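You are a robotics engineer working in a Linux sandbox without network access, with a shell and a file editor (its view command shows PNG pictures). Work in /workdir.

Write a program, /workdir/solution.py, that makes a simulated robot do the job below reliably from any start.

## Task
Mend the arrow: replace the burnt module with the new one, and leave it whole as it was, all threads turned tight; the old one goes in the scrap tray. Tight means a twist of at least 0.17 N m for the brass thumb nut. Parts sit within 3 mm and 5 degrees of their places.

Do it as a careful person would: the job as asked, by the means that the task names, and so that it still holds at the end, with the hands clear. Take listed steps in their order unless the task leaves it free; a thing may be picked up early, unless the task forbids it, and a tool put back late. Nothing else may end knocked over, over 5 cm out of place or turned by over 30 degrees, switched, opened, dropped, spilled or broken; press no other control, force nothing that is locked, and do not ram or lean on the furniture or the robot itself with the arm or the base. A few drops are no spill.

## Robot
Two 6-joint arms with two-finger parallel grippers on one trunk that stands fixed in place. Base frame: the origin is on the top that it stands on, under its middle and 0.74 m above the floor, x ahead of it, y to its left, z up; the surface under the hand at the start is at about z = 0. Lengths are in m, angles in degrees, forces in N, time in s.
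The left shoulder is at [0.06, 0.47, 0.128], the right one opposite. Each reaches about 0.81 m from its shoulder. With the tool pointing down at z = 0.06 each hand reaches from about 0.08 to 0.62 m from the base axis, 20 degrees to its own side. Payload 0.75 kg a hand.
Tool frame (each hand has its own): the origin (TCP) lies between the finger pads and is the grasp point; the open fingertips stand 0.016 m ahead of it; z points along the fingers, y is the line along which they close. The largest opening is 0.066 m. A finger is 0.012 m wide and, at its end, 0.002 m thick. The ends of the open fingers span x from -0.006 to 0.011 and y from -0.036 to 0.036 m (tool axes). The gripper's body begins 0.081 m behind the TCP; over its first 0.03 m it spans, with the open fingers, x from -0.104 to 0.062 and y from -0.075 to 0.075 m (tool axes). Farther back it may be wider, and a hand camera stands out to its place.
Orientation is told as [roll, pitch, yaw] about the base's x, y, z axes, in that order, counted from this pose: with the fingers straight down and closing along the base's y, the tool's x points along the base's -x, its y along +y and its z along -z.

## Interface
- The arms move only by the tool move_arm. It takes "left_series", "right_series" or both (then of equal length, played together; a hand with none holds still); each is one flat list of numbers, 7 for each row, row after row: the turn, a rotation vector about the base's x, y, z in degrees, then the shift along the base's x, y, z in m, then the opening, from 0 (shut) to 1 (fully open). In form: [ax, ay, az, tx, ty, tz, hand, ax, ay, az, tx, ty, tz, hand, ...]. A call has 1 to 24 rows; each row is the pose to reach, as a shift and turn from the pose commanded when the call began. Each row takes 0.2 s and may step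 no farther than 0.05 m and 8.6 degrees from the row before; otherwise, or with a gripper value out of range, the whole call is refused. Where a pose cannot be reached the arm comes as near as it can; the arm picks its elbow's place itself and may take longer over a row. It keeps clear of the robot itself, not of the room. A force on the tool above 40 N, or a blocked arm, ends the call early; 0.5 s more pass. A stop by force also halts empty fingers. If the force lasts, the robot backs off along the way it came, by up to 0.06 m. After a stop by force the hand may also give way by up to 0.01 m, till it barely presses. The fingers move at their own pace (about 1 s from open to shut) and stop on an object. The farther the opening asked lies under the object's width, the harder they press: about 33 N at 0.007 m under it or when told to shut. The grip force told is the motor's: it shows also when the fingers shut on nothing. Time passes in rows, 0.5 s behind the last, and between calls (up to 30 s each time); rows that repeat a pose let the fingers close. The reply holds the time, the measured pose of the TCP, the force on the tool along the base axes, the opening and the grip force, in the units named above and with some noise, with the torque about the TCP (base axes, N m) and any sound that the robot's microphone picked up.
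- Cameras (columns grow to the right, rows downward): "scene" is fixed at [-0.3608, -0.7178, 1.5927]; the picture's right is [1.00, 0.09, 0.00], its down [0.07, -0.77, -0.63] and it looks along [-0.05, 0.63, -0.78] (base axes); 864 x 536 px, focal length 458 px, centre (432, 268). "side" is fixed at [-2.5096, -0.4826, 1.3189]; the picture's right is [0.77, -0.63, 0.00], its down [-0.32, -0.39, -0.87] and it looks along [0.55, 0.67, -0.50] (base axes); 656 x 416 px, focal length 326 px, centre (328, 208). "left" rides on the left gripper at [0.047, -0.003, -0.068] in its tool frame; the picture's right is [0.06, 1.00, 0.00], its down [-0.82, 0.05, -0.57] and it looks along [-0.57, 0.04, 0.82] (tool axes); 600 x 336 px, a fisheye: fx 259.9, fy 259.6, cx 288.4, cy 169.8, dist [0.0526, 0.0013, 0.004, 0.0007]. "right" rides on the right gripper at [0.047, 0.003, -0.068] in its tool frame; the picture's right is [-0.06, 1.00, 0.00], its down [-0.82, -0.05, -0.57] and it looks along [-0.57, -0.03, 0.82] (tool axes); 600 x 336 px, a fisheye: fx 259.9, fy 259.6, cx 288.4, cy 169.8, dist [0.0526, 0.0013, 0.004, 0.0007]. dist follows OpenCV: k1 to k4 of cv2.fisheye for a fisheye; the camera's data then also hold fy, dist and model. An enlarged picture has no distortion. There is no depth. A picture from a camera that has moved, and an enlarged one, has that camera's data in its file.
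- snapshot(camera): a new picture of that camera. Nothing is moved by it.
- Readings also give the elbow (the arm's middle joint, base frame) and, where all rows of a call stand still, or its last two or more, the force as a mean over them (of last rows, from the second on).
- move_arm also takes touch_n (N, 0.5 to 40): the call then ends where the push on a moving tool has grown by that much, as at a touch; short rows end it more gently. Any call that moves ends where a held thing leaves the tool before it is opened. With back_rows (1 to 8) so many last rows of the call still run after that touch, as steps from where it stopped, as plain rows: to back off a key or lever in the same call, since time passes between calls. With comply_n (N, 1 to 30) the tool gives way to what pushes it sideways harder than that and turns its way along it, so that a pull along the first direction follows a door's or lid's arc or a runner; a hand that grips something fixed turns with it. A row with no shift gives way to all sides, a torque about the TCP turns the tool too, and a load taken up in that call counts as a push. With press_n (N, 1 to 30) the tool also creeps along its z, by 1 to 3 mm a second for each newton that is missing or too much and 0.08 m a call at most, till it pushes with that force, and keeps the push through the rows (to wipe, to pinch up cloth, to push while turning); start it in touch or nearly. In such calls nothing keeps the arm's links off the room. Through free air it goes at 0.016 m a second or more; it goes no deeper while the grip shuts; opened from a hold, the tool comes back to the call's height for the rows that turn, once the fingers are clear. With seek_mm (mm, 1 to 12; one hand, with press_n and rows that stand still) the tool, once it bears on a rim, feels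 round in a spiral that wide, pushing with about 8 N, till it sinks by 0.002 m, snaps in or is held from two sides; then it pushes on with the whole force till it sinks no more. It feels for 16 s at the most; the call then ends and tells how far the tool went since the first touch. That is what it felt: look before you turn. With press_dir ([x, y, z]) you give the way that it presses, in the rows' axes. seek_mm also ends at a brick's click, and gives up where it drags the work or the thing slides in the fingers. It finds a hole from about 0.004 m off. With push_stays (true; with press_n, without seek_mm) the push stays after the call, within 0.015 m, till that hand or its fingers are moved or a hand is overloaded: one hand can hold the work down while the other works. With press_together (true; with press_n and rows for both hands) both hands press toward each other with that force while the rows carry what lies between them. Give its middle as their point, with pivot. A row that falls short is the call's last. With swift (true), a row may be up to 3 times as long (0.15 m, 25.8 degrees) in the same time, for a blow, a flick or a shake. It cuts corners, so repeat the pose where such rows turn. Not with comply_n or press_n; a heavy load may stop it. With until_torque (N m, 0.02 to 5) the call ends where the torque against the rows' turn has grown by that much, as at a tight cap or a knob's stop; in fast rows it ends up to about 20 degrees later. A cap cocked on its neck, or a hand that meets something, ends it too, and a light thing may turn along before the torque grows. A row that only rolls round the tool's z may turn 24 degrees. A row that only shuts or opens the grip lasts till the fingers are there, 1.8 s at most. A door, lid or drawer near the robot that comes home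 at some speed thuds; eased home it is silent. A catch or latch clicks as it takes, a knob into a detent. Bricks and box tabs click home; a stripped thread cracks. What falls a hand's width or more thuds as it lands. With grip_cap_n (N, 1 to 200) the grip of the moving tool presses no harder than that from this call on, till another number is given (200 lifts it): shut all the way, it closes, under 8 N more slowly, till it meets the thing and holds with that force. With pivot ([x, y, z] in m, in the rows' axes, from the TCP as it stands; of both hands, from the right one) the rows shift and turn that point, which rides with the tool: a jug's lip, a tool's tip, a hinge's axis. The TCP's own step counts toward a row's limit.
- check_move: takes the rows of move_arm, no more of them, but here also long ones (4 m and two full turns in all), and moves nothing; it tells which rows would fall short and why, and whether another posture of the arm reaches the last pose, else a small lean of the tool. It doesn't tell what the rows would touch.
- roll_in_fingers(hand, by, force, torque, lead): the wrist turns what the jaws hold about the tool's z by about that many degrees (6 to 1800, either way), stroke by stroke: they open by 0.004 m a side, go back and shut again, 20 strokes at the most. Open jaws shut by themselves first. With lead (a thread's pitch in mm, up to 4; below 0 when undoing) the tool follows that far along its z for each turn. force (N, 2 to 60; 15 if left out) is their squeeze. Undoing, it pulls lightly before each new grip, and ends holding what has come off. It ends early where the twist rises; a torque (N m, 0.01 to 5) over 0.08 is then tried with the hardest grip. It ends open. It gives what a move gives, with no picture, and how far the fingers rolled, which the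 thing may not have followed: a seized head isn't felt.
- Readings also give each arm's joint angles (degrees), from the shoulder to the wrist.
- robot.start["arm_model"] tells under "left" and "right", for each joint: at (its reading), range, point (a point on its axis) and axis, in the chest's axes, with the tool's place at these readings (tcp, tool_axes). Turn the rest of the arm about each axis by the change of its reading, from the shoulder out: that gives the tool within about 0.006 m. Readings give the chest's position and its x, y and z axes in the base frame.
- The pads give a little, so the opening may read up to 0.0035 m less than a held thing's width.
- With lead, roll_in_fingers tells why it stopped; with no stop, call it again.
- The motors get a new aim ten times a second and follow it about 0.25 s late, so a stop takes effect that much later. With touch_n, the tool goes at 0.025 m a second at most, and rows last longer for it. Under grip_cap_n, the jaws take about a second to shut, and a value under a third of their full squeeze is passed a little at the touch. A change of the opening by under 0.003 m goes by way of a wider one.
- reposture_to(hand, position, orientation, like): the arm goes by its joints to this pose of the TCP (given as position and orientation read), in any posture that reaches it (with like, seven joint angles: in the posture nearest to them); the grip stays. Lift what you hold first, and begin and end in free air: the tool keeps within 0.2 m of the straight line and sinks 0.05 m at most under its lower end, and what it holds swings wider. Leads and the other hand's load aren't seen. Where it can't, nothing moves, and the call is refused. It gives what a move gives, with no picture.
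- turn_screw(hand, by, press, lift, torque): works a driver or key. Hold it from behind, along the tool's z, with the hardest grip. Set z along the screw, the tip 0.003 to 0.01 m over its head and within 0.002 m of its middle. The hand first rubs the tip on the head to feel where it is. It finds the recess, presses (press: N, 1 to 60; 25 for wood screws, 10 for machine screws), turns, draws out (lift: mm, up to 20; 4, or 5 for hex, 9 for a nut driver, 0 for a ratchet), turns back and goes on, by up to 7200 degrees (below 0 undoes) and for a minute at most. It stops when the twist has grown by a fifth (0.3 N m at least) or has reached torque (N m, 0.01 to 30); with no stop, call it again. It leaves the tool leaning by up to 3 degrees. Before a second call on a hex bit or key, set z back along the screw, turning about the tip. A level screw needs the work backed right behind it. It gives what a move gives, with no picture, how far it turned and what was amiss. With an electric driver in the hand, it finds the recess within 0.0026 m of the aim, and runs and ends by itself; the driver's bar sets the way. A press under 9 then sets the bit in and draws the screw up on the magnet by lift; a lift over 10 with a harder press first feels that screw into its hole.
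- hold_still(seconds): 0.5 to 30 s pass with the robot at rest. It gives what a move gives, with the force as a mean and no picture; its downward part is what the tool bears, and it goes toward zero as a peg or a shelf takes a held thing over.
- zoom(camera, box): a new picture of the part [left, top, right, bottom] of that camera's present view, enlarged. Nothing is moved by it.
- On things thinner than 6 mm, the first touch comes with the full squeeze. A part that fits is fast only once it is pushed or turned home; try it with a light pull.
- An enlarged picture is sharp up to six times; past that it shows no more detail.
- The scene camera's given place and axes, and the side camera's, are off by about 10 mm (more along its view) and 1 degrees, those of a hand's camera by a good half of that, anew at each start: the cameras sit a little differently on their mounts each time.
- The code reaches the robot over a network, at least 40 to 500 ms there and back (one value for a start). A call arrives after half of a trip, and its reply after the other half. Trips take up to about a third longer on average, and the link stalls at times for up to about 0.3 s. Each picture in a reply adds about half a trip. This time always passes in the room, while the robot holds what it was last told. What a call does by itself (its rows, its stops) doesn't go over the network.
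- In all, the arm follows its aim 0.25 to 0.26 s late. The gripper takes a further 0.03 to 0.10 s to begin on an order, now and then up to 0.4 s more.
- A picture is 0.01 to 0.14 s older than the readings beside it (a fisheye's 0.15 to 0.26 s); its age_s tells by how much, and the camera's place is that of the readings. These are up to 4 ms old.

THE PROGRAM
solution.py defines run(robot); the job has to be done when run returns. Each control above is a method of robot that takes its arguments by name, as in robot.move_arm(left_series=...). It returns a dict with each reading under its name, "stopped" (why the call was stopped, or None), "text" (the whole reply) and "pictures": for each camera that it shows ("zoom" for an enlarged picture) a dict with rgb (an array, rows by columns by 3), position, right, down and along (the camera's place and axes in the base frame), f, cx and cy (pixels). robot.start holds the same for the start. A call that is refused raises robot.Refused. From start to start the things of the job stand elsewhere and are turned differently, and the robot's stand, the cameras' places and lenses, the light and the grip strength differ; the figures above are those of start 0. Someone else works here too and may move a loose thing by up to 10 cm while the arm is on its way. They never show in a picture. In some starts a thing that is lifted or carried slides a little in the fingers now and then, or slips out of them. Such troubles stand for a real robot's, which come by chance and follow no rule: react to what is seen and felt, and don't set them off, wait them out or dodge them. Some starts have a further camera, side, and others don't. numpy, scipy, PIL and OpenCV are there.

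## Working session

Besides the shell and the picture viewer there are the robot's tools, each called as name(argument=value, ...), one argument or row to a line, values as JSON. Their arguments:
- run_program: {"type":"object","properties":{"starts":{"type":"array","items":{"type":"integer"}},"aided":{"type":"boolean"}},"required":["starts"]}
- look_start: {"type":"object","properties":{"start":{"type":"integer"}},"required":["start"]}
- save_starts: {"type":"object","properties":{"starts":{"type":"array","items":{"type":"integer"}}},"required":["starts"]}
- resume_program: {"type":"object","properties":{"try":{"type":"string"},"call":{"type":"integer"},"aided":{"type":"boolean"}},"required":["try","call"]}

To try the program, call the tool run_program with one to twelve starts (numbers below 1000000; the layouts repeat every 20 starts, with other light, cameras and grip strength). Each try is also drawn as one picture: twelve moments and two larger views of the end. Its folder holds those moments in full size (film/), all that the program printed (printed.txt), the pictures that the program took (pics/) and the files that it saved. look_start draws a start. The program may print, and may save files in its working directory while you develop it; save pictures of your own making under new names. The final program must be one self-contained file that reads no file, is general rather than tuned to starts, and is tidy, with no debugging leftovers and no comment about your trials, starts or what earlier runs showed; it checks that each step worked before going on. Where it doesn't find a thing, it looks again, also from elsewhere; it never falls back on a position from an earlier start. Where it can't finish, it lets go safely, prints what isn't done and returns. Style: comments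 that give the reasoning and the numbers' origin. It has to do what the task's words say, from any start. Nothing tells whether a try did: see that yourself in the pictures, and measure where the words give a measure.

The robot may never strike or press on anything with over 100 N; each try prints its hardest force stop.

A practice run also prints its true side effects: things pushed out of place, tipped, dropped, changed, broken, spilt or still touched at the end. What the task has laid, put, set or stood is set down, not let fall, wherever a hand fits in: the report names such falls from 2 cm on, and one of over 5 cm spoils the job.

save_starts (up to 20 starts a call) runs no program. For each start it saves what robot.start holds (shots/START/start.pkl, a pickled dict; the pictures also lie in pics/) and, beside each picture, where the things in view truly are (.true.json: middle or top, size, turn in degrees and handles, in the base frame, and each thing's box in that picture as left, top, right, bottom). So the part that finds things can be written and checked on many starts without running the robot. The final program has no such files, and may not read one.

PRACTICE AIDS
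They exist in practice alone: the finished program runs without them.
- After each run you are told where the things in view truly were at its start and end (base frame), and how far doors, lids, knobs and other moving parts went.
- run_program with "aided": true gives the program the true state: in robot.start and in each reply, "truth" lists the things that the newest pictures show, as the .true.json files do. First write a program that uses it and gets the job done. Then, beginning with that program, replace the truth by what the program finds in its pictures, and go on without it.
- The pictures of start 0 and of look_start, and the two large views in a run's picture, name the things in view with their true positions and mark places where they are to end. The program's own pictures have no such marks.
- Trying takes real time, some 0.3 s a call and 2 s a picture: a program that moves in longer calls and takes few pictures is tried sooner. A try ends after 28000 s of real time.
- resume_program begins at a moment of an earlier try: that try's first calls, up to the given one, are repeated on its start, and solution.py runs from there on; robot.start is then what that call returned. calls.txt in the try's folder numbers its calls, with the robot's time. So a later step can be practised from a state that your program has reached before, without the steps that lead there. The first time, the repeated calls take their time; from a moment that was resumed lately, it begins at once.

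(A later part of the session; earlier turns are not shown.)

```bash
cd /workdir/dev; sed -n 1,270p f_steps.py
```

```text
# ---------------------------------------------------------------- the job

LEANS = (0, 15, -15, 30, -30, 40, -40)      # of a grasp, about the line along which the fingers close
TURN = 2 * np.pi
TIGHT = 0.17                                # N m, as the task gives it
SURELY_TIGHT = TIGHT + 0.1                  # a torque reading scatters by about 0.035 N m


class Job(Bench):

    # ------------------------------------------------------------ handling

    def free_places(self, thing, near, arm):
        """Points on the bare bench with room for a thing and the fingers round it. The first are
        near a given point, within an arm's easy reach, and not where the right hand holds the sign."""
        gaps = cv2.distanceTransform(self.bare.astype(np.uint8), cv2.DIST_L2, 5)[::10, ::10].ravel() * CELL
        points = np.pad(MAP[::10, ::10].reshape(-1, 2), ((0, 0), (0, 1)))
        leaflet, mast = np.interp(points[:, 1], MAP_Y, self.back) - points[:, 0], np.hypot(*points.T[:2]) - 0.1
        clear = np.min([gaps, distance(points, self.boxes(thing)), leaflet, mast], axis=0)
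        needed = max(norm(thing.size[:2]) / 2 + 15 * MM, 45 * MM)
        reach = np.linalg.norm(points - arm.shoulder * [1, 1, 0], axis=1)
        cost = np.linalg.norm(points - near * [1, 1, 0], axis=1) + 3 * np.maximum(abs(reach - 0.38) - 0.14, 0)
        cost += 8 * np.maximum(needed - clear, 0)
        if self.burnt.seat is not None:
            cost += 2 * np.maximum(0.12 - np.linalg.norm(points - apply(self.board.pose, [0.19, 0, 0]), axis=1), 0)
        chosen = []
        for i in np.argsort(cost):
            if clear[i] > needed - 12 * MM and all(norm(points[i] - point) > 0.035 for point in chosen) and len(chosen) < 10:
                chosen.append(points[i])
        return chosen

    def parking(self, thing, near, arm, turn=np.eye(4)):
        """Poses for a thing on the bare bench, tipped by `turn` from the way it lies now."""
        lying = turn @ frame(self.laid_flat(thing, thing.pose)[:3, :3])
        points = box_points(lying, thing.size)
        lying = shift(*-points.mean(0)[:2], -points[:, 2].min()) @ lying
        return [shift(*point) @ spin(z=yaw * DEG) @ lying for point in self.free_places(thing, near, arm)
                for yaw in (0, 45, -45, 90, -90, 135, -135, 180)]

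    def access(self, arm, pose, opening, boxes):
        """The comfort of a grasp for an arm that has to come to it from above."""
        return -1.0 if arm.posture(shift(z=50 * MM) @ pose) is None else self.comfort(arm, pose, opening, boxes)

    def best_place(self, arm, grasp, width, places, boxes, limit=1.0):
        """The place at which an arm is most at ease with that grasp; early ones are preferred."""
        best = (0.0, None)
        for rank, place in enumerate(places):
            cost = rank * 0.1 * MM
            if min(limit, 22 * MM) - cost <= best[0]:
                break
            best = max(best, (min(limit, self.access(arm, place @ grasp, width + SPREAD, boxes)) - cost, place), key=lambda b: b[0])
        return best

    def plan(self, thing, places, arms, leans, cramped=False):
        """The arm, grasp, width and opening that serve best to take a thing to one of these places, or None.
        In a cramped spot the fingers open by just 4 mm a side, and an awkward grasp is not held against it."""
        boxes, best, choice = self.boxes(thing), 3 * MM, None
        for arm, (grasp, width, cost) in product(arms, thing.grasps(leans)):
            opening, cost = (width + 8 * MM, cost / 5) if cramped else (width + SPREAD, cost)
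            if 22 * MM - cost > best and (limit := self.access(arm, thing.pose @ grasp, opening, boxes)) - cost > best:
                score = self.best_place(arm, grasp, width, places, boxes, limit)[0] - cost
                if score > best:
                    best, choice = score, (arm, grasp, width, opening)
        return choice

    def approach(self, arm, thing, grasp, opening):
        """Bring the open fingers round a thing, looking again at each stage: someone may move it."""
        planned = thing.pose
        over = box_points(planned, thing.size)[:, 2].max() - (planned @ grasp @ TIPS)[2, 3] + 12 * MM
        self.travel(arm, shift(z=over + 8 * MM) @ planned @ grasp, opening)
        for height in (over, 0.0, 0.0):
            if not self.see(arm.look(), thing) or apart(thing.pose, planned) > 20 * MM:
                raise Moved(f'the {thing.name} was moved')
            goal = shift(z=height) @ thing.pose @ grasp
            if abs(goal[2, 3] - arm.pose[2, 3]) > 4 * MM:
                arm.move(goal, 3 * MM)
            arm.settle(goal, *((2 * MM, 3 * MM) if height else (0.8 * MM, 1.5 * MM)))

    def grip(self, arm, thing, width):
        before = arm.opening
        arm.set_grip(0, thing.squeeze)
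        if not -4 * MM < (found := arm.opening) - width < 2 * MM:       # the pads give by up to 3.5 mm
            arm.set_grip(before)
            raise Trouble(f'the fingers shut to {found / MM:.0f} mm on the {thing.name}')
        arm.load, arm.held, arm.width = thing, inverse(arm.pose) @ thing.pose, width

    def pick(self, thing, arm, grasp, width, opening):
        self.withdraw(arm.other)
        self.approach(arm, thing, grasp, opening)
        self.grip(arm, thing, width)
        on_sign, thing.seat = thing is self.hood and thing.pose[2, 3] > 6 * MM, None
        arm.rise(47 * MM if on_sign else 20 * MM, 3 * MM)       # the hood has to clear the stud
        self.see_load(arm.look())
        return arm

    def put_down(self, arm, places):
        """Set the load down at one of these places, and rise clear of it."""
        thing = arm.load
        place = self.best_place(arm, inverse(arm.held), arm.width, places, self.boxes(thing))[1]
        if place is None:
            raise Trouble(f'the {arm.side} hand reaches no place for the {thing.name}')
        self.travel(arm, shift(z=30 * MM) @ place @ inverse(arm.held))
        self.lower_onto(arm, place)

    def lower_onto(self, arm, place):
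        thing = arm.load
        self.see_load(arm.look())
        goal = place @ inverse(arm.held)
        arm.move(shift(z=6 * MM) @ goal)
        arm.set_down(arm.pose[2, 3] - goal[2, 3])
        arm.let_go()
        thing.pose = self.laid_flat(thing, thing.pose)
        arm.rise(max(thing.size) if not thing.upright else 35 * MM)
        return self.see(arm.look(), thing)

    def ways(self, thing, places, arms, leans):
        """Ways to get a thing nearer to its places, the best first: (places, arms, leans, if it is then there).
        If it lies the wrong way up, or out of those arms' reach, either hand sets it down in a better way."""
        near = self.tray.middle if thing is self.burnt else thing.middle
        if thing.upright or thing is self.burnt:
            yield places(), arms, leans, True
        else:       # tipped by 72 degrees, about as far as the hand has room to lean, it falls onto the next face
            axes = self.laid_flat(thing, thing.pose)[:3, :3].T
            for axis in (axes[1], -axes[1]) if axes[2, 2] < -0.5 else (np.cross(axes[2], [0, 0, 1]),):
                yield self.parking(thing, near, arms[0], spin(*72 * DEG * axis)), self.arms, LEANS, False
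        yield self.parking(thing, near, arms[0]), self.arms, LEANS, False

    def take(self, thing, places, arms, leans):
        """Get a thing, from wherever it is, into a hand that can put it at one of the places."""
        for _ in range(7):
            if thing.seat is None or not self.see(self.left.look(), thing):
                self.find(thing)
            on_board = apply(inverse(self.board.pose), thing.middle)
            if thing is self.nut and norm(on_board[:2] - Board.NUT[:2, 3]) < 4 * MM:
                return self.unscrew()
            if isinstance(thing, Module) and norm(on_board - apply(Board.SOCKET, [0, 0, Module.size[2] / 2])) < 4 * MM:
                return self.pull_out(thing)
            for cramped, (goals, hands, angles, there) in product((False, True), self.ways(thing, places, arms, leans)):
                if choice := self.plan(thing, goals, hands, angles, cramped):
                    break
            else:
                break
            arm = self.pick(thing, *choice)
            if there:
                return arm
            self.put_down(arm, goals)
        raise Trouble(f'the {thing.name} cannot be gripped where it lies')

    def bring(self, thing, places, put, arms, leans=LEANS):
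        """Take a thing and have `put` set it in its place and check it there. After a slip, a
        thing that was moved or a check that failed, it is looked for and taken again."""
        def action(attempt):
            holder = next((arm for arm in self.arms if arm.load is thing), None)
            if holder and (holder not in arms or attempt % 2 == 0):     # a fresh grasp may do better
                self.put_down(holder, self.parking(thing, thing.middle, arms[0]))
                holder = None
            return put(holder or self.take(thing, places, arms, leans))

        return self.persist(action, 10)

    def park(self, thing):
        def places():
            return self.parking(thing, apply(self.board.pose, Board.HOOD[:3, 3]), self.left)

        self.bring(thing, places, lambda arm: self.put_down(arm, places()), self.arms)

    def over_seat(self, arm, seat):
        """How far the load is from its seat, along and about the board's axes, or None if they do not show.
        Both are measured in the same picture, so the arm's errors drop out."""
        view = arm.look()
        if self.see_load(view) and self.see(view, self.board):
            return gap(inverse(self.board.pose) @ arm.pose @ arm.held, seat)
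        return None

    def align(self, arm, seat, height, within):
        """Hold the load that high over its seat. Returns the height at which it came to rest."""
        for _ in range(6):
            over = self.over_seat(arm, seat)
            if over is None:
                arm.rise(20 * MM)
                self.find(self.board, [arm])
                raise Moved(f'the {arm.load.name} and its seat do not show as they did')
            miss = over - [0, 0, height, 0, 0, 0]
            if norm(miss[:2]) < within and abs(miss[2]) < 2.6 * MM and norm(miss[3:]) < 1.6 * DEG:
                break
            goal = self.board.pose @ shift(z=height) @ seat @ inverse(arm.held)
            if norm(miss[:3]) > 5 * MM:
                arm.move(goal, 3 * MM)
            arm.settle(goal, 0.75 * within, 2 * MM, arm.held)
        return over[2]

    def lower_into(self, arm, seat, clear, first_touch):
        """Bring the load over its seat, `clear` above it, and down; it may touch from `first_touch` on."""
        self.travel(arm, self.board.pose @ shift(z=clear) @ seat @ inverse(arm.held))
        self.align(arm, seat, clear, 2 * MM)
        arm.set_down(self.align(arm, seat, first_touch + 4 * MM, 0.8 * MM))

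    def off_seat(self, view, thing, seat, freedom):
        """How far a part is from its seat, along and about the board's axes; None if it does not show there."""
        if not self.see(view, self.board):
            return None
        view.doubt = np.zeros(6)
        fit = self.fit(view, thing, self.board.pose @ seat, self.board.pose @ seat, freedom)
        return gap(inverse(self.board.pose) @ fit.pose, seat) if fit.likely else None

    def leave_seated(self, arm, seat):
        """Let go of the load, rise, and see that it sits on its seat."""
        thing = arm.load
        arm.let_go()
        arm.rise(32 * MM, 4 * MM)
        off = self.off_seat(arm.look(), thing, seat, amounts(1, 1, 2, 2, 2, 2))
        if off is None or norm(off[:2]) > 2.5 * MM or off[2] > 1.8 * MM or norm(off[3:]) > 4 * DEG:
            raise Trouble(f'the {thing.name} does not sit on its seat')
        thing.seat, thing.pose = seat, self.board.pose @ seat

    # ------------------------------------------------------------ the nut

    def nut_grasp(self, angle):
        """The left hand's grasp of the nut on the stud, in the board's frame, with the last joint at that angle."""
        arm, grasp = self.left, Board.NUT @ shift(z=21 * MM) @ DOWN
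        for yaw in (0, np.pi):
            if (q := arm.posture(self.board.pose @ grasp @ spin(z=yaw))) is not None:
                turned = arm.pose_at(q + ROLL * (angle - q[5]))
                return inverse(self.board.pose) @ turned
        raise Trouble('the left hand does not reach the stud')

    def stroke(self):
        """The longest turn of the last joint that has room over the stud: (start, end) for undoing."""
        angles, boxes = np.arange(-145, 146, 10) * DEG, self.boxes(self.nut)
        free = [self.room(self.board.pose @ self.nut_grasp(angle), 45 * MM, boxes, gain=6) > 12 * MM for angle in angles]
        ends = np.flatnonzero(np.diff(np.r_[0, free, 0])).reshape(-1, 2)
        if not len(ends) or np.diff(ends).max() < 6:
            raise Trouble('the hand has no room to turn the nut')
        first, last = ends[np.diff(ends).argmax()]
        ccw = self.left.axes[5] @ self.left.home[:3, 2] < 0
        return (angles[first], angles[last - 1])[::1 if ccw else -1]

    def regrip_nut(self, angle):
        """Open, turn back to that angle, centre on the stud and grip. Returns the nut's height over its seat."""
        arm, nut = self.left, self.nut
        if arm.load:
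            arm.let_go()
        arm.anchor()
        arm.roll(angle - arm.q[5])
        arm.ease()
        off = self.off_seat(arm.look(), nut, nut.seat, amounts(0.5, 0.5, 1.5, 0.5, 0.5, 0.1))
        if off is None:
            nut.seat = None
            raise Moved('the thumb nut does not show on the stud')
        nut.seat = shift(z=off[2]) @ nut.seat
        self.record(self.board, self.board.pose)
        height = nut.seat[2, 3] - Board.NUT[2, 3]
        arm.settle(self.board.pose @ shift(z=height) @ self.nut_grasp(arm.q[5]))
        self.grip(arm, nut, Nut.size[0])
        return height

    def unscrew(self):
        """Turn the nut off the stud, stroke by stroke, and end with it in the left hand."""
        arm, nut = self.left, self.nut
        risen = np.clip((inverse(self.board.pose @ Board.NUT) @ nut.pose)[2, 3], 0, Nut.THREAD)
        nut.seat = shift(z=risen) @ Board.NUT
        self.find(nut, [arm])
        start, end = self.stroke()
        self.approach(arm, nut, inverse(Board.NUT) @ self.nut_grasp(start), Nut.size[0] + SPREAD)
        for _ in range(int(12 * TURN / abs(end - start))):
            height = self.regrip_nut(start)
            if height < 0.3 * MM:       # pressed onto the bench, the loose sign stays put while the nut breaks free
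                arm.press(5)
```

```bash
cd /workdir/dev; sed -n 270,520p f_steps.py; cat devwrap.py; cat mk.sh; cat sum.sh
```

```text
                arm.press(5)
                arm.roll(np.sign(end - start) * 40 * DEG, 4 * DEG)
                arm.ease()
            arm.roll(end - arm.q[5])
            # A nut that has come free drops back by a pitch at each turn, so the last turns are counted.
            risen = (height if height < Nut.THREAD - 1.7 * MM else max(risen, height)) + Nut.PITCH * abs(end - start) / TURN
            if risen > Nut.THREAD + 0.6 * MM:
                arm.ease()
                held = arm.pose
                arm.rise(7 * MM, 2 * MM)
                over = self.over_seat(arm, Board.NUT)
                if over is not None and over[2] > Nut.THREAD + 1.5 * MM:        # the sign has stayed behind
                    nut.seat = None
                    arm.rise(8 * MM, 2 * MM)
                    return arm
                arm.move(held, 2 * MM)
        raise Trouble('the thumb nut does not come off the stud')

    def screw_down(self, start, end):
        """Run the nut down the stud and tighten it. Returns the greatest twist."""
        arm, way, span = self.left, np.sign(end - start), abs(end - start)
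        running, pulls = [arm.torque[2]], []
        for _ in range(int(12 * TURN / span) + 4):
            height = self.regrip_nut(start)
            easy = min(span, (height - 0.7 * MM) / Nut.PITCH * TURN)       # heights are good to about 0.3 mm
            if easy > 0 and not pulls:
                if arm.roll(way * easy, until_torque=0.15):
                    if height - abs(arm.q[5] - start) / TURN * Nut.PITCH > 1.6 * MM:
                        raise Trouble('the thumb nut binds before it is down')
                    pulls.append(0.15)
                    continue
                running.append(arm.torque[2])
            # Once the nut bears, the twist builds up within 20 degrees. Then the pads slip, and walk off
            # the nut if the stroke goes on; so it ends after 50 degrees, or when the hand starts to stray.
            twists, centred = [], arm.pose
            while way * (end - arm.q[5]) > 10 * DEG and len(twists) < 5 and max(twists, default=0) < SURELY_TIGHT:
                if len(twists) == (0 if pulls else 1):
                    arm.press(5)
                    centred = arm.pose
                arm.roll(way * 10 * DEG, 4 * DEG)
                twist = arm.torque[2] - np.median(running)      # the joint's own friction shows in the reading
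                if twists or pulls or twist > 0.1:
                    twists.append(twist)
                if len(twists) > 1 and norm(gap(arm.pose, centred)[:2]) > 2.5 * MM:
                    break
            if max(twists, default=0) > 0.15:
                pulls.append(max(twists))
            if len(pulls) > 3 or len(pulls) > 1 and max(pulls) > SURELY_TIGHT:
                return max(pulls)
        raise Trouble('the thumb nut does not come tight')

    # ------------------------------------------------------------ the steps

    def undo_nut(self):
        self.park(self.nut)

    def lift_hood(self):
        self.park(self.hood)

    def tray_places(self):
        lying = frame(self.laid_flat(self.burnt, self.burnt.pose)[:3, :3])
        points = box_points(lying, Module.size)
        middle = shift(*self.tray.middle[:2] - points.mean(0)[:2], Tray.FLOOR - points[:, 2].min())
        return [middle @ shift(*points.mean(0)[:2]) @ spin(z=yaw * DEG) @ shift(*-points.mean(0)[:2]) @ lying
                for yaw in sorted(range(-180, 180, 20), key=abs)]

    def plan_pull(self, module):
        """A grasp of the module in the socket for the left hand, and a pose in which the shut right hand presses on the
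        board's end beside it, both in the board's frame. The hands lean apart to make room for each other."""
        board, boxes, best, choice = self.board.pose, self.boxes(module), 4 * MM, None
        holds = []
        for y, heading, yaw in product((-0.03, -0.05, 0.0, 0.05), (-45, 0, 45), range(0, 360, 45)):
            # The tips, whose middle is 3.5 mm off the tool's axis, go between the hood's guide rib and the board's edge.
            hold = leaning([0.112, y, Board.size[2]], heading * DEG, 35 * DEG, (heading + yaw) * DEG) @ inverse(TIPS @ shift(3.5 * MM))
            ease = self.comfort(self.right, board @ shift(z=9 * MM) @ hold, 0, boxes + module.boxes())
            if ease > best:
                holds.append((ease, hold))
        for grasp, width, _ in module.grasps((30, -30, 20, -20)):
            poses = [shift(z=height) @ module.pose @ grasp for height in (0, 30 * MM)]
            ease = min(self.comfort(self.left, pose, width + SPREAD, boxes) for pose in poses)
            if width > Module.size[0] or ease <= best:
                continue
            if module is self.burnt and self.best_place(self.left, grasp, width, self.tray_places(), boxes)[1] is None:
                ease -= 8 * MM
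            for limit, hold in holds:
                if min(ease, limit) > best:
                    other = gripper_boxes(board @ hold, 0)
                    score = min(ease, limit, *(self.room(pose, width + SPREAD, other, gain=2) for pose in poses))
                    if score > best:
                        best, choice = score, (grasp, hold)
        if choice is None:
            raise Trouble('the two hands have no room beside each other on the sign')
        return choice

    def pull_out(self, module):
        """The socket holds a module harder than the sign weighs, so the right hand holds the sign down."""
        left, right = self.arms
        turned = abs(yaw_of(inverse(self.board.pose) @ module.pose)) > np.pi / 2
        module.seat = Board.SOCKET @ spin(z=np.pi * turned)
        self.record(self.board, self.board.pose)
        grasp, hold = self.plan_pull(module)
        self.withdraw(left)
        self.travel(right, self.board.pose @ shift(z=45 * MM) @ hold, 0)
        try:
            for height in (20 * MM, 10 * MM):
                if not self.see(right.look(), self.board):
                    raise Moved('the sign was moved')
                right.move(self.board.pose @ shift(z=height) @ hold)
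                right.settle(self.board.pose @ shift(z=height) @ hold, 1.5 * MM, 3 * MM)
            right.set_down(right.pose[2, 3] - (self.board.pose @ hold)[2, 3] - 4 * MM)     # a corner of the tip touches first
            right.press(13)
            right.pressing = True
            self.approach(left, module, grasp, Module.size[0] + SPREAD)
            self.grip(left, module, Module.size[0])
            seated = left.pose[2, 3]
            for force in range(2, 21, 2):
                left.press(-force)
                if left.pose[2, 3] - seated > 6 * MM:       # the socket is 5 mm deep
                    break
            else:
                raise Trouble(f'the {module.name} stays in the socket')
            module.seat = None
            left.ease()
            left.rise(seated + 22 * MM - left.pose[2, 3], 3 * MM)
            self.see_load(left.look())
        except Trouble:
            left.ease()
            raise
        finally:
            right.ease()
            right.move(shift(z=10 * MM) @ right.pose @ shift(z=-25 * MM))
            self.withdraw(right)
        return left

    def scrap_module(self):
        def put(arm):
            place = self.best_place(arm, inverse(arm.held), arm.width, self.tray_places(), self.boxes(self.burnt))[1]
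            if place is None:
                self.put_down(arm, self.parking(self.burnt, self.tray.middle, arm.other))
                return put(self.take(self.burnt, self.tray_places, self.arms, LEANS))
            self.travel(arm, shift(z=45 * MM) @ place @ inverse(arm.held))
            planned = self.tray.pose
            if not self.see(arm.look(), self.tray):
                self.find(self.tray)
            if apart(self.tray.pose, planned) > 12 * MM:
                raise Moved('the scrap tray was moved')
            if not self.lower_onto(arm, place):
                self.find(self.burnt)
            if not self.in_tray(self.burnt.pose):
                raise Trouble('the burnt module is not in the scrap tray')

        self.bring(self.burnt, self.tray_places, put, self.arms)

    def latched(self):
        """The socket's catch snaps as it takes a module, and pops as it lets go."""
        heard = ' '.join(self.sounds)
        return heard.rfind('snap') > heard.rfind('pop')

    def fit_module(self):
        def put(arm):
            self.sounds.clear()
            self.lower_into(arm, Board.SOCKET, 20 * MM, 5 * MM)
            for force in (10, 16):
                if not self.latched():
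                    arm.press(force)
            if not self.latched() and (over := self.over_seat(arm, Board.SOCKET)) is not None and over[2] > 1.8 * MM:
                raise Trouble("the new module stands on the socket's rim")
            self.leave_seated(arm, Board.SOCKET)
            if not self.latched():      # it is then taken out again, with a fresh grasp
                raise Trouble('the new module has not snapped home')

        self.bring(self.new, lambda: [self.board.pose @ Board.SOCKET], put, [self.left])

    def fit_hood(self):
        def put(arm):
            self.lower_into(arm, Board.HOOD, 47 * MM, 7 * MM)
            arm.press(6)
            if (over := self.over_seat(arm, Board.HOOD)) is not None and over[2] > 2 * MM:
                raise Trouble('the hood has not gone all the way down')
            self.leave_seated(arm, Board.HOOD)

        self.bring(self.hood, lambda: [self.board.pose @ Board.HOOD], put, [self.left])

    def fit_nut(self):
        free = shift(z=Nut.THREAD) @ Board.NUT

        def put(arm):
            end, start = self.stroke()
            self.lower_into(arm, free @ spin(z=yaw_of(self.nut_grasp(start) @ arm.held)), 16 * MM, 1 * MM)
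            if norm(arm.held[:2, 3]) > 3 * MM or norm(arm.held[:2, 2]) > 6 * DEG:
                raise Trouble('the thumb nut has slid off the axis of the hand')
            if arm.roll(end - arm.q[5], until_torque=0.15):
                arm.roll(start - arm.q[5])
                raise Trouble('the thumb nut is cocked on the stud')
            over = self.over_seat(arm, free)
            if over is not None and (norm(over[:2]) > 2.5 * MM or over[2] > 0.3 * MM):
                raise Trouble("the thumb nut stands on the stud's end")
            self.nut.seat = shift(z=-0.8 * MM) @ free
            twist = self.screw_down(start, end)
            self.leave_seated(arm, Board.NUT)
            return twist

        def places():
            return [self.board.pose @ free @ spin(z=yaw * DEG) for yaw in range(0, 360, 45)]

        twist = self.bring(self.nut, places, put, [self.left], (0,))
        if twist < TIGHT:
            raise Trouble(f'the fingers slip on the thumb nut at a twist of {twist:.2f} N m')

    def clear_hands(self):
        self.persist(lambda _: [self.withdraw(arm) for arm in self.arms], 3)

    def give_up(self):
        """Set down whatever the hands hold, and take them away."""
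        with suppress(Trouble):
            self.recover()
        for arm in self.arms:
            with suppress(Trouble):
                if arm.load:
                    self.put_down(arm, self.parking(arm.load, arm.load.middle, arm))
            with suppress(Trouble):
                if arm.load:        # with no free place in reach, it goes down where it is
                    arm.set_down(arm.load.middle[2] - apply(self.laid_flat(arm.load, arm.load.pose), [0, 0, arm.load.size[2] / 2])[2])
                    arm.let_go()
                    arm.rise(40 * MM)
                self.withdraw(arm)


STEPS = [(Job.survey, 'finding the things'), (Job.undo_nut, 'taking off the thumb nut'), (Job.lift_hood, 'taking off the hood'),
         (Job.scrap_module, 'putting the burnt module in the scrap tray'), (Job.fit_module, 'fitting the new module'),
         (Job.fit_hood, 'putting the hood back'), (Job.fit_nut, 'tightening the thumb nut'), (Job.clear_hands, 'clearing the hands')]


def run(robot):
    job = Job(robot)
    for done, (step, _) in enumerate(STEPS):
        try:
            step(job)
        except Trouble as trouble:
            job.give_up()
            print(f'Stopped: {trouble}. Not done:', '; '.join(words for _, words in STEPS[done:]) + '.')
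            return
    print('The arrow is mended.')


# ======== dev only
import pickle as _pk, time as _tm, traceback as _tb, sys as _sys
np.set_printoptions(suppress=True,linewidth=220,precision=2)
U=np.array([1000]*3+[57.3]*3)
RESUME=None; UNTIL=99; VERBOSE=1; REPLAY=None; CHAOS=None
#CFG
class Logged:
    def __init__(s,robot):
        s._r=robot; s.start=robot.start; s.Refused=robot.Refused; s.log=[('start',{},s._pack(robot.start))]; s.views=[]; s.old=[]
        if REPLAY:
            import re
            first=int(re.search(r'\[(\d+)\] CHECKPOINT %d'%RESUME[1],open(f'/workdir/runs/{RESUME[0]}/trace.txt').read()).group(1))
            L=_pk.load(open(f'/workdir/runs/{RESUME[0]}/log.pkl','rb')); s.log=L[:first+1]; s.old=L[first+1:REPLAY+1]
    def _pack(s,r):
        o={k:v for k,v in r.items() if k!='pictures'}
        o['pictures']={c:{k:(cv2.imencode('.png',v)[1] if k=='rgb' else v) for k,v in p.items()} for c,p in r.get('pictures',{}).items() if c not in('scene','side')}
        return o
    def __getattr__(s,n):
        f=getattr(s._r,n)
        def g(**kw):
            if s.old:
                on,ok,r=s.old.pop(0); assert on==n,(on,n)
                assert all(np.allclose(ok[k],kw[k],atol=2e-4) for k in ok if 'series' in k),'replay differs'
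                r=dict(r,pictures={c:{k:(cv2.imdecode(v,1) if k=='rgb' else v) for k,v in p.items()} for c,p in r['pictures'].items()})
            else: r=f(**kw)
            s.log.append((n,kw,s._pack(r)))
            if r.get('stopped'): P('  STOP',r['stopped'])
            if r.get('heard'): P('  HEARD',r['heard'])
            return r
        return g
_R=None
import builtins as _bi
_F=None
def P(*a): _bi.print(f'[{len(_R.log)-1}]',*a,file=_F,flush=True)
def print(*a): P(*a); _bi.print(*a)
def ps(T): return 'None' if T is None else f'({T[0,3]*1000:.1f},{T[1,3]*1000:.1f},{T[2,3]*1000:.1f},y{yaw_of(T)/DEG:.1f},t{np.degrees(np.arccos(np.clip(abs(T[2,2]),0,1))):.1f})'
def _wrap(cls,name,show):
    f=getattr(cls,name)
    def g(self,*a,**k):
        t=_tm.process_time(); r=f(self,*a,**k); m=show(self,r,*a,**k); t=_tm.process_time()-t
        if m: P(m,f'<{t:.0f}s>' if t>3 else '')
        return r
    setattr(cls,name,g)
def _fit(s,r,view,thing,guess,pivot,freedom):
    _R.views.append(dict(call=view.call,side=view.arm.side,pose=view.pose,mount=view.arm.mount,opening=view.opening,white=view.white,thing=thing.name,hooded=s.hood.seat is not None,attrs={k:v for k,v in thing.__dict__.items() if k in('in_tray',)},guess=guess,fit=r.pose,share=r.share,count=r.count,doubt=view.doubt,pivot=pivot,freedom=freedom,hiders=[(p.pose,p.size) for p in s.parts if p is not thing and p.pose is not None]))
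    if r.share>.4 or VERBOSE>1: return f'  fit#{len(_R.views)-1} {thing.name} {r.share:.2f}/{r.count} {ps(r.pose)} d={gap(r.pose,guess)*U} s={np.sqrt(np.linalg.eigvalsh(r.covariance[:3,:3]).max())*1000:.1f}'
def _look(s,r,*a,**k): r.call=len(_R.log)-1; r.opening=s.opening
_wrap(Arm,'look',_look); _wrap(Bench,'fit',_fit)
_wrap(Bench,'travel',lambda s,r,arm,goal,*a,**k:f'travel {arm.side} {ps(goal@DOWN)} miss {gap(arm.pose,goal)*U} q {(arm.q/DEG).round()} sag {(arm.command-arm.q-arm.lead)/DEG}')
_wrap(Arm,'settle',lambda s,r,goal,*a,**k:f'  settle {gap(s.pose@TIPS,goal@TIPS)*U}')
_wrap(Arm,'set_down',lambda s,r,d:f'  set_down {d*1000:.1f} -> {ps(s.pose@DOWN)} F {s.force} load {ps(s.load.pose) if s.load else None}')
_wrap(Arm,'press',lambda s,r,f,*a,**k:f'  press {s.side} {f} -> {ps(s.pose@DOWN)} F {s.force} other {s.other.force}')
_wrap(Arm,'roll',lambda s,r,f,*a,**k:f'  roll {f/DEG:.0f} -> {ps(s.pose@DOWN)} J6 {s.q[5]/DEG:.1f} lead {s.lead[5]/DEG:.2f} F {s.force} T {s.torque} op {s.opening}' if s.load else None)
_wrap(Bench,'recover',lambda s,r:f'RECOVER {truth()}')
_wrap(Bench,'calibrate',lambda s,r,S:f'calib {s.left.offset/DEG} {s.right.offset/DEG} board {ps(s.board.pose)}')
_wrap(Bench,'mount_camera',lambda s,r,arm:f'mount {arm.mount[:3,3]*1000}')
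_wrap(Bench,'find',lambda s,r,t,*a,**k:f'FOUND {t.name} {ps(t.pose)} back {np.interp(t.pose[1,3],MAP_Y,s.back):.3f}')
_wrap(Bench,'see_load',lambda s,r,v:f'  held {r} {gap(inverse(DOWN)@v.arm.held,np.eye(4))[:3]*1000} tilt {np.degrees(np.arccos(abs(v.arm.held[2,2]))):.1f}')
_wrap(Job,'grip',lambda s,r,arm,t,*a,**k:f'GRIP {t.name} {arm.side} {arm.opening} {ps(arm.pose@DOWN)}')
_wrap(Job,'plan',lambda s,r,t,pl,*a,**k:f'plan {t.name} {len(pl)} places -> '+(f'{r[0].side} {ps(r[1]@DOWN)}' if r else 'None'))
_wrap(Job,'plan_pull',lambda s,r,m:f'plan_pull {ps(r[0]@DOWN)} {r[0][:3,2]} hold {ps(r[1]@TIPS@DOWN)} {r[1][:3,2]}')
_wrap(Job,'off_seat',lambda s,r,v,t,*a:f'  off_seat {t.name} {None if r is None else r*U}')
_wrap(Job,'regrip_nut',lambda s,r,*a:f'  nut height {r*1000:.2f} board {ps(s.board.pose)}')
_wrap(Job,'over_seat',lambda s,r,arm,seat:f'  over_seat {None if r is None else r*U}')
_wrap(Job,'screw_down',lambda s,r,*a:f'TWIST {r:.2f}')
_wrap(Job,'stroke',lambda s,r:f'stroke {np.array(r)/DEG}')
_call=Arm.call; _budget={}; _STEP=None; _rng=None
def _chaos(self,control,**a):
    global _rng
    key=self.side+'_series'
    if CHAOS and control=='move_arm' and self.load and self.load.seat is None and key in a and not self.other.pressing:
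        _rng=_rng or np.random.default_rng(int(_R.start['pictures']['left']['rgb'].sum())+CHAOS.get('seed',0))
        tag=(_STEP,self.load.name); rows=np.array(a[key]).reshape(-1,7); far=np.linalg.norm(rows[-1,3:6])
        if far>.012 and rows[-1,6]==0 and _budget.setdefault(tag,CHAOS['n'])>0 and _rng.random()<CHAOS['p']*(1 if far>.05 else .5):
            _budget[tag]-=1
            k=_rng.integers(min(len(rows),19)); rows=np.vstack([rows,rows[-1:].repeat(5,0)])[:k+4]; rows[k:,6]=min(1,(self.opening+.010)/.066)
            _call(self,'move_arm',**{key:rows.ravel().tolist()}); P('CHAOS drop',self.load.name,ps(self.load.pose))
            r=dict(_call(self,'move_arm',**{key:[0,0,0,0,0,0,float(rows[-1,6])]*2})); self.opening=0; r['stopped']='the held thing left the tool'; self.grip=float(rows[-1,6]); return r
    return _call(self,control,**a)
Arm.call=_chaos
_THINGS=('board','tray','new','nut','hood','burnt')
def _state(j):
    name=lambda t: next((n for n in _THINGS if getattr(j,n) is t),None)
    return dict(job={k:v for k,v in j.__dict__.items() if k not in _THINGS+('robot','left','right','arms','parts','sounds')},things={n:{k:v for k,v in getattr(j,n).__dict__.items() if k!='hood'} for n in _THINGS},
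        arms=[({k:v for k,v in a.__dict__.items() if k not in('robot','other','load','sounds')},name(a.load)) for a in j.arms])
def _restore(robot,st):
    j=_Job.__new__(_Job); j.__dict__.update(st['job']); j.robot=robot; j.sounds=[]; j.back=j.back+np.zeros(len(MAP_Y))
    for n,c in zip(_THINGS,(Board,Tray,NewModule,Nut,Hood,BurntModule)): t=c.__new__(c); t.__dict__.update(st['things'][n]); setattr(j,n,t)
    j.board.hood=j.hood
    j.parts=[j.nut,j.hood,j.burnt,j.new]; arms=[]
    for d,l in st['arms']:
        a=Arm.__new__(Arm); a.__dict__.update(d); a.robot=robot; a.sounds=j.sounds; a.load=getattr(j,l) if l else None; arms.append(a)
    j.left,j.right=j.arms=tuple(arms); j.left.other,j.right.other=j.right,j.left
    return j
def truth():
    for n,k,r in _R.log[::-1]:
        if r.get('truth'): return [(t['name'][:9],t['centre'],t['yaw'],t['tilt']) for t in r['truth'] if 'centre' in t and 'neon' not in t['name'] and 'leaf' not in t['name']]
_Job=Job
def _mk(robot):
    return _restore(robot,_pk.load(open(f'/workdir/runs/{RESUME[0]}/step{RESUME[1]}.pkl','rb'))) if RESUME else _Job(robot)
def _step(i,f):
    def g(job):
        if RESUME and i<=RESUME[1] or i>UNTIL: return
        global _STEP; _STEP=i; P('=====',f.__name__)
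        try: f(job)
        except Exception: _tb.print_exc(file=_F); raise
        _pk.dump(_state(job),open(f'step{i}.pkl','wb')); P('CHECKPOINT',i,f.__name__,truth() or '')
    return g
_run=run
def run(robot):
    global _R,STEPS,Job,_F
    _F=open('trace.txt','w')
    _R=Logged(robot); S=STEPS; STEPS=[(_step(i,f),w) for i,(f,w) in enumerate(S)]; Job=_mk
    try: _run(_R)
    finally: Job=_Job; STEPS=S; _pk.dump(_R.log,open('log.pkl','wb')); _pk.dump(_R.views,open('fits.pkl','wb'))
#!/bin/bash
# mk.sh "cfg" [extra.py]   |   mk.sh final
cd /workdir/dev
if [ "$1" = final ]; then cat a_base.py b_vision.py c_things.py d_arm.py e_job.py f_steps.py > ../solution.py
else (cat a_base.py b_vision.py c_things.py d_arm.py e_job.py f_steps.py $2; sed "s/^#CFG/$1/" devwrap.py) > ../solution.py; fi
python3 -m py_compile ../solution.py && wc -l ../solution.py
#!/bin/bash
# short summary of runs
for d in /workdir/runs/$1*; do echo "== $(basename $d) $(stat -c %y $d/trace.txt | cut -c12-19) $(grep -c 'fit#' $d/trace.txt) fits"; grep -a "Trying\|STOP\|Stopped\|Error\|TWIST\|mended\|HEARD [^ps]\|held False\|over_seat None\|CHECKPOINT" $d/trace.txt | sed 's/\(CHECKPOINT [0-9]\).*/\1/; s/the readings are from after the stop//' | cut -c1-170 | awk '/CHECKPOINT/{printf "%s%s ",$1,$3; next}{print ""; printf "   %s",$0; print ""}' | grep -v '^$'; done
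```

```bash
cd /workdir/dev; grep -a "new module\|=====" ../runs/042_start319/trace.txt | cut -c1-200 | head -40; cat lib.py dbg.py off.py t67.py | head -150; sed -n 280,290p c_things.py
```

```text
[0] ===== survey
[54]   fit#21 new module 0.43/30 (345.2,-310.8,12.3,y29.2,t89.9) d=[  1.97   3.4    0.33   0.06  -0.08 -11.07] s=1.9 
[54]   fit#22 new module 0.44/31 (344.1,-311.5,13.7,y-170.7,t85.4) d=[ 0.89  2.73  1.67 -1.49  5.92 -9.76] s=5.6 
[54]   fit#26 new module 0.80/60 (332.2,61.0,0.2,y44.8,t0.1) d=[ 2.18  2.98  0.15  0.   -0.08 14.77] s=2.6 
[54]   fit#29 new module 0.73/58 (325.7,52.2,11.3,y-51.3,t90.0) d=[ 3.97 -3.04 -0.74 -0.1  -0.07 12.51] s=2.7 
[54]   fit#30 new module 0.95/71 (326.6,51.0,9.9,y30.8,t75.2) d=[  4.85  -4.29  -2.11   6.2  -13.85  13.25] s=5.0 
[54]   fit#32 new module 1.00/62 (329.8,58.9,-0.7,y45.9,t0.1) d=[ 1.83  0.93 -0.73 -0.05  0.06  5.9 ] s=1.4 
[54]   fit#34 new module 1.00/43 (330.1,58.7,-0.1,y46.0,t0.1) d=[  0.1   -3.28  -0.1   -0.07  -0.   -13.96] s=1.7 
[56]   fit#37 new module 0.50/35 (326.2,51.5,11.9,y96.1,t90.0) d=[-0.12  0.71 -0.09  0.03  0.    2.49] s=1.8 
[56]   fit#38 new module 0.89/65 (323.4,48.7,10.6,y3.2,t86.1) d=[-3.2  -2.29  0.7  -7.99  7.39  3.16] s=2.5 
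[56] FOUND new module (323.4,48.7,10.6,y3.2,t86.1) back 0.443 
[56] ===== undo_nut
[235] ===== lift_hood
[271] ===== scrap_module
[307] ===== fit_module
[309]   fit#141 new module 0.70/49 (322.1,49.2,10.5,y146.3,t90.0) d=[-1.26  0.49 -1.51  0.07  0.11 -1.01] s=1.2 
[309]   fit#142 new module 0.70/49 (321.9,49.5,10.4,y120.6,t89.4) d=[-1.45  0.84 -1.56  1.82  1.1  -0.97] s=4.0 
[309]   fit#143 new module 0.69/48 (322.1,49.2,10.9,y142.7,t90.0) d=[-1.27  0.5  -1.1   0.05  0.07 -1.03] s=1.4 
[309]   fit#144 new module 0.69/48 (321.6,49.8,11.5,y128.4,t89.6) d=[-1.8   1.16 -0.52  2.64  2.13 -0.99] s=4.4 
[309] FOUND new module (322.1,49.2,10.5,y146.3,t90.0) back 0.443 
[309] plan new module 80 places -> left (-18.0,0.0,15.3,y179.9,t50.0) <4s>
[312]   fit#145 new module 0.65/49 (322.3,49.4,9.6,y61.8,t89.9) d=[ 0.13  0.23 -2.4   0.11 -0.06  0.4 ] s=0.5 
[312]   fit#146 new module 0.70/52 (322.2,49.2,9.1,y49.9,t86.7) d=[ 0.09 -0.   -1.43  2.43 -2.22  0.24] s=0.5 
[312]   fit#147 new module 0.65/49 (322.3,49.4,9.6,y60.5,t89.9) d=[ 0.13  0.23 -2.4   0.11 -0.06  0.4 ] s=0.5 
[312]   fit#148 new module 0.72/53 (322.3,49.0,8.9,y49.7,t85.7) d=[ 0.13 -0.13 -1.61  3.22 -2.9   0.08] s=0.4 
[314]   fit#149 new module 0.46/34 (321.8,50.0,10.6,y69.9,t89.9) d=[-0.44  0.65 -1.36  0.08 -0.03  0.2 ] s=0.5 
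[314]   fit#150 new module 0.72/52 (321.3,47.9,8.5,y45.0,t87.5) d=[-0.98 -1.53 -1.15  1.68 -1.74  0.21] s=0.3 
[314]   fit#151 new module 0.65/48 (320.2,48.5,8.6,y56.8,t89.8) d=[-2.01 -0.86 -3.4   0.16 -0.11  0.13] s=0.4 
[314]   fit#152 new module 0.75/54 (322.9,50.3,8.7,y46.4,t75.8) d=[ 0.67  0.91 -0.86 10.19 -9.76  0.13] s=0.5 
[314] Trying again: the new module was moved.
[317]   fit#153 new module 0.53/37 (326.1,51.7,10.9,y36.8,t89.9) d=[ 3.87  2.31 -1.07  0.09 -0.12  0.17] s=1.6 
[317]   fit#154 new module 0.93/66 (322.5,47.9,8.1,y-4.2,t88.3) d=[ 0.22 -1.48 -3.93 -0.21 -2.69  0.46] s=1.1 
[317] FOUND new module (322.5,47.9,8.1,y-4.2,t88.3) back 0.443 
[317] plan new module 80 places -> left (-17.8,-0.7,15.8,y-178.0,t48.3) <4s>
[319]   fit#155 new module 0.67/50 (322.4,48.7,9.6,y59.8,t89.9) d=[-0.1   0.79 -2.39  0.1  -0.06 -0.41] s=0.5 
[319]   fit#156 new module 0.70/52 (322.0,48.6,9.1,y45.9,t87.3) d=[-0.47  0.73  0.98  2.18  0.79 -0.25] s=0.4 
[319]   fit#157 new module 0.67/50 (322.4,48.7,9.6,y58.2,t89.9) d=[-0.1   0.79 -2.39  0.1  -0.06 -0.41] s=0.5 
[319]   fit#158 new module 0.72/53 (322.0,48.7,9.0,y47.1,t86.8) d=[-0.51  0.8   0.94  2.54  0.53 -0.3 ] s=0.4 
[321]   fit#159 new module 0.49/35 (321.6,49.9,10.8,y74.9,t89.9) d=[-0.77  1.17 -1.2   0.06 -0.02  0.02] s=0.5 
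[321]   fit#160 new module 0.71/51 (321.2,49.3,8.5,y46.3,t80.6) d=[-1.22  0.62 -1.16  6.7  -6.45  0.09] s=0.5 
for f in ('a_base','b_vision','c_things','d_arm','dbg'): exec(open('/workdir/dev/'+f+'.py').read())
import pickle
class Fake:
    def __init__(s,L): s.start=L[0][2]
def cmds(L,side):
    A=Arm(Fake(L),side); C=frame(DOWN[:3,:3],A.pose[:3,3]); out=[]
    for i,(n,kw,r) in enumerate(L):
        if n=='move_arm' and kw.get(side+'_series'):
            s=np.array(kw[side+'_series']).reshape(-1,7)
            C=frame(spin(*s[-1,:3]*DEG)[:3,:3]@C[:3,:3],C[:3,3]+s[-1,3:6])
            q0=A.q; A.read(r); qc=A.joints_for(C,A.q)
            out.append((i,q0,A.q,qc,r))
    return out
import pickle, cv2, numpy as np
np.set_printoptions(suppress=True,linewidth=200,precision=2)
def save(n,img): cv2.imwrite('/workdir/pics/'+n+'.png',np.ascontiguousarray(img[...,::-1]))
def readlog(run):
    L=pickle.load(open(f'/workdir/runs/{run}/log.pkl','rb'))
    for n,kw,r in L:
        for c,p in r['pictures'].items(): p['rgb']=cv2.imdecode(p['rgb'],1)
    return L
def tile(ims,cols):
    h=max(i.shape[0] for i in ims); w=max(i.shape[1] for i in ims)
    o=np.zeros((h*((len(ims)+cols-1)//cols),w*min(cols,len(ims)),3),np.uint8)
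    for k,i in enumerate(ims): o[k//cols*h:k//cols*h+i.shape[0],k%cols*w:k%cols*w+i.shape[1]]=i
    return o
def overlay(view,pose,model,sc=1.0,img=None,text='',col=(255,0,255),hidden_by=()):
    if img is None:
        img=np.clip(view.rgb*210,0,255).astype(np.uint8); img[view.masked,2]=90
        img=cv2.resize(img,None,fx=sc,fy=sc,interpolation=cv2.INTER_CUBIC)
    if model is not None:
        rows=model(apply(inverse(pose),view.pose[:3,3])); P=apply(pose,rows[:,:3]); uv=view.pixels(P); ok=view.shows(uv)
        for box in hidden_by: ok&=~behind_box(view.pose[:3,3],P,*box,margin=.0015)
        if ok.any():
            rows=rows[ok]; uv=uv[ok]
            q,n,w=seek_edges(view,inverse(view.pose)@pose,rows,0.006*view.focal[0]); good=(abs(((q-uv)*n).sum(1))/view.focal[0]<.004)&(w>.2)
            for p,g in zip((uv+.5)*sc-.5,good): cv2.circle(img,tuple(np.round(p*16).astype(int)),14,(0,255,0) if g else col,-1,cv2.LINE_AA,4)
    if text: cv2.putText(img,text,(4,img.shape[0]-6),0,.45,(255,255,0),1,cv2.LINE_AA)
    return img
def bundle(items,make,p0,sig,reaches=(.03,.02,.012,.008,.006,.006),posesig=(.01,.01,.01,.1,.1,.1)):
    # items: [views, pose, hidden(pose)->boxes, tag]; make(p,tag)->model ; rows must keep their count for fixed eye
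    from scipy.optimize import least_squares
    names=list(p0); p=np.array([p0[k] for k in names],float); pp=p.copy(); sg=np.array([sig.get(k,5.) if isinstance(sig,dict) else sig for k in names])
    D=lambda p:dict(zip(names,p))
    for ang in reaches:
        F=[]
        for k,(views,pose,hid,tag) in enumerate(items):
            for v in views:
                eye=apply(inverse(pose),v.pose[:3,3]); rows=make(D(p),tag)(eye); P=apply(pose,rows[:,:3]); keep=v.shows(v.pixels(P))
                for box in hid(pose): keep&=~behind_box(v.pose[:3,3],P,*box,margin=.001)
                if not keep.any(): continue
                spot,nrm,w=seek_edges(v,inverse(v.pose)@pose,rows[keep],ang*v.focal[0])
                G=[]
                for j in range(len(p)):
                    r2=make(D(p+np.eye(len(p))[j]*1e-3),tag)(eye)
                    G.append((r2[keep,:3]-rows[keep,:3])/1e-3 if len(r2)==len(rows) and abs(r2[:,:3]-rows[:,:3]).max()<1e-4 else np.zeros((keep.sum(),3)))
                F.append((k,v,rows[keep,:3],np.array(G),spot,nrm,w))
        n=len(p); x=np.zeros(n+6*len(items))
        def res(f,dp,six):
            k,v,P,G,spot,nrm,w=f
            return ((v.pixels(apply(items[k][1]@nudge(six),P+np.einsum('j,jni->ni',dp,G)))-spot)*nrm).sum(1)/v.focal[0]
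        Js=[];rs=[]
        for f in F:
            r0=res(f,np.zeros(n),np.zeros(6)); J=np.zeros((len(r0),len(x)))
            for j in range(n): J[:,j]=(res(f,np.eye(n)[j]*1e-3,np.zeros(6))-r0)/1e-3
            for j in range(6): J[:,n+6*f[0]+j]=(res(f,np.zeros(n),np.eye(6)[j]*1e-6)-r0)/1e-6
            Js.append(J); rs.append(r0)
        J=np.vstack(Js); r0=np.concatenate(rs); w0=np.concatenate([f[-1] for f in F]); pr=np.r_[1/sg**2,np.tile(1/np.array(posesig)**2,len(items))]; x0=np.r_[p-pp,np.zeros(len(x)-n)]
        for it in range(8):
            r=r0+J@x; sc=max(.002,ang/(1+it*.5)); w=w0/(1+(r/sc)**2)**2/sc**2/5; H=J.T@(J*w[:,None])+np.diag(pr)
            x=x-np.linalg.solve(H,J.T@(w*r)+pr*(x+x0))
        p=p+x[:n]
        for k in range(len(items)): items[k][1]=items[k][1]@nudge(x[n+6*k:n+6*k+6])
    r=r0+J@x; print('share',((abs(r)<.004)&(w0>.2)).mean(),'rms',np.sqrt(np.median(r[w0>.2]**2))*1.48)
    s=np.sqrt(np.diag(np.linalg.inv(H)))[:n]; print('  '.join(f'{k}={v:.2f}±{e:.2f}' for k,v,e in zip(names,p,s)))
    return D(p)
def views_of(run,arms,kinds=('snapshot',),first=0):
    out=[]
    for c,(n,k,r) in enumerate(readlog(run)):
        if n=='move_arm':
            for A in arms: A.read(r)
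        if n in kinds and k['camera'] in('left','right') and c>=first:
            A=arms[k['camera']=='right']; v=View(r['pictures']['zoom' if n=='zoom' else A.side],getattr(A,'white',np.array([212.,210,184]))); v.pose=A.pose@A.mount; v.q=A.q; v.side=A.side; v.call=c; v.opening=A.opening; v.tool=A.pose; v.truth=r.get('truth'); mask_fingers(v,A.mount,A.opening); out.append(v)
    return out
def layouts():
    import json,glob; out=[]
    for s in range(20):
        T={}
        for f in glob.glob(f'/workdir/shots/{s}/pics/*.true.json'):
            d=json.load(open(f)); d=d if isinstance(d,list) else d.get('things',d)
            T.update({t['name']:flat(*t['centre'][:2],t['yaw']*DEG) for t in d if 'centre' in t})
        out.append(T)
    return out
class Start:
    def __init__(s,k): s.start=pickle.load(open(f'/workdir/shots/{k}/start.pkl','rb'))
def fitview(L,f):
    n,k,r=L[f['call']]; v=View(r['pictures']['zoom' if n=='zoom' else f['side']],f['white']); v.pose=f['pose']; v.doubt=f['doubt']; mask_fingers(v,f['mount'],f['opening']); return v
def thing_of(f):
    t={t.name:t for t in (Board(Hood(Board.HOOD if f.get('hooded',True) else None)),Tray(),NewModule(),Nut(),Hood(),BurntModule())}[f['thing']]; t.__dict__.update(f.get('attrs',{})); return t
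def crop_overlay(v,pose,thing,sc=4,half=None,text='',hidden_by=()):
    img=overlay(v,pose,thing.model,sc,hidden_by=hidden_by)
    rows=thing.model(apply(inverse(pose),v.pose[:3,3])); uv=v.pixels(apply(pose,rows[:,:3])); c=(uv.min(0)+uv.max(0))/2; h=half or int((uv.max(0)-uv.min(0)).max()/2*1.25+6)
    img=cv2.copyMakeBorder(img,2000,2000,2000,2000,0); x,y=(np.clip(c,0,600)*sc+2000).astype(int); h=min(int(h*sc),1500)
    img=cv2.resize(img[y-h:y+h,x-h:x+h],(440,440),interpolation=cv2.INTER_AREA); cv2.putText(img,text,(4,432),0,.5,(255,255,0),1,cv2.LINE_AA); return img
import glob,os,pickle
for f in ('a_base','b_vision','c_things','d_arm','e_job','f_steps','dbg'): exec(open('/workdir/dev/'+f+'.py').read())
_w=open('/workdir/dev/devwrap.py').read()
exec(_w[_w.index('_THINGS='):_w.index('def truth')]); exec(_w[_w.index('def ps('):_w.index('def _wrap')]); _Job=Job
U=np.array([1000]*3+[57.3]*3)
def state(run,step):
    d=glob.glob(f'/workdir/runs/{run}*')[0]
    return _restore(None,pickle.load(open(f'{d}/step{step}.pkl','rb')))
exec(open('off.py').read())
def soot(v):
    l,b,r=v.channels[[LIGHT,BLUE,RED]]
    b=cv2.GaussianBlur(b,(0,0),.7)
    return ramp(l,.75,.45)*ramp(b/(l+.05),.14,0.0)*ramp(r,.2,.1)
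ims=[]
def add(L,f,P0):
    v=fitview(L,f); p=v.pixels(P0).astype(int); h=int(.045*260/norm(v.pose[:3,3]-P0))
    cut=lambda im: cv2.resize(cv2.copyMakeBorder(im,200,200,200,200,0)[p[1]+200-h:p[1]+200+h,p[0]+200-h:p[0]+200+h],(200,200))
    ims.append(np.hstack([cut(np.clip(v.rgb*300,0,255).astype(np.uint8)),cut(np.repeat((soot(v)*255).astype(np.uint8)[...,None],3,2))]))
L=readlog('042_start303'); F=pickle.load(open('/workdir/runs/042_start303/fits.pkl','rb'))
for c in (273,398,325,393,261,277,310,352): add(L,[f for f in F if f['call']==c][0],np.array([.2815,.0628,.025]))
for run in ('040_start201','040_start204','040_start211','040_start214'):
    L=readlog(run); F=pickle.load(open(f'/workdir/runs/{run}/fits.pkl','rb')); last={f['call']:f for f in F if f['thing']=='burnt module'}
    for f in list(last.values())[-3:]: add(L,f,apply(f['fit'],[0,0,.01]))
save('a',tile(ims,4))
        ink = cv2.GaussianBlur(ink, (0, 0), 1.2)[3:-3, 3:-3]
        points = grid(*[np.linspace(-r, r, n + 6) for r, n in zip(reach, ink.shape)], [self.size[2]])
        over = turned_over(self.size)
        for pose in (self.pose, self.pose @ over):
            pixels = view.pixels(apply(pose, points))
            if not self.shows_top(view, pose, 0.4) or view.shows(pixels).mean() < 0.8:
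                continue
            blue = view.sample(BLUE, pixels).reshape(np.add(ink.shape, 6))
            pale = cv2.morphologyEx(blue, cv2.MORPH_BLACKHAT, np.ones((13, 13)))
            scores = [cv2.matchTemplate(pale, np.ascontiguousarray(ink[::way, ::way]), cv2.TM_CCOEFF_NORMED).max() for way in (1, -1)]
            if max(scores) > 0.45 and abs(scores[0] - scores[1]) > 0.12:
```

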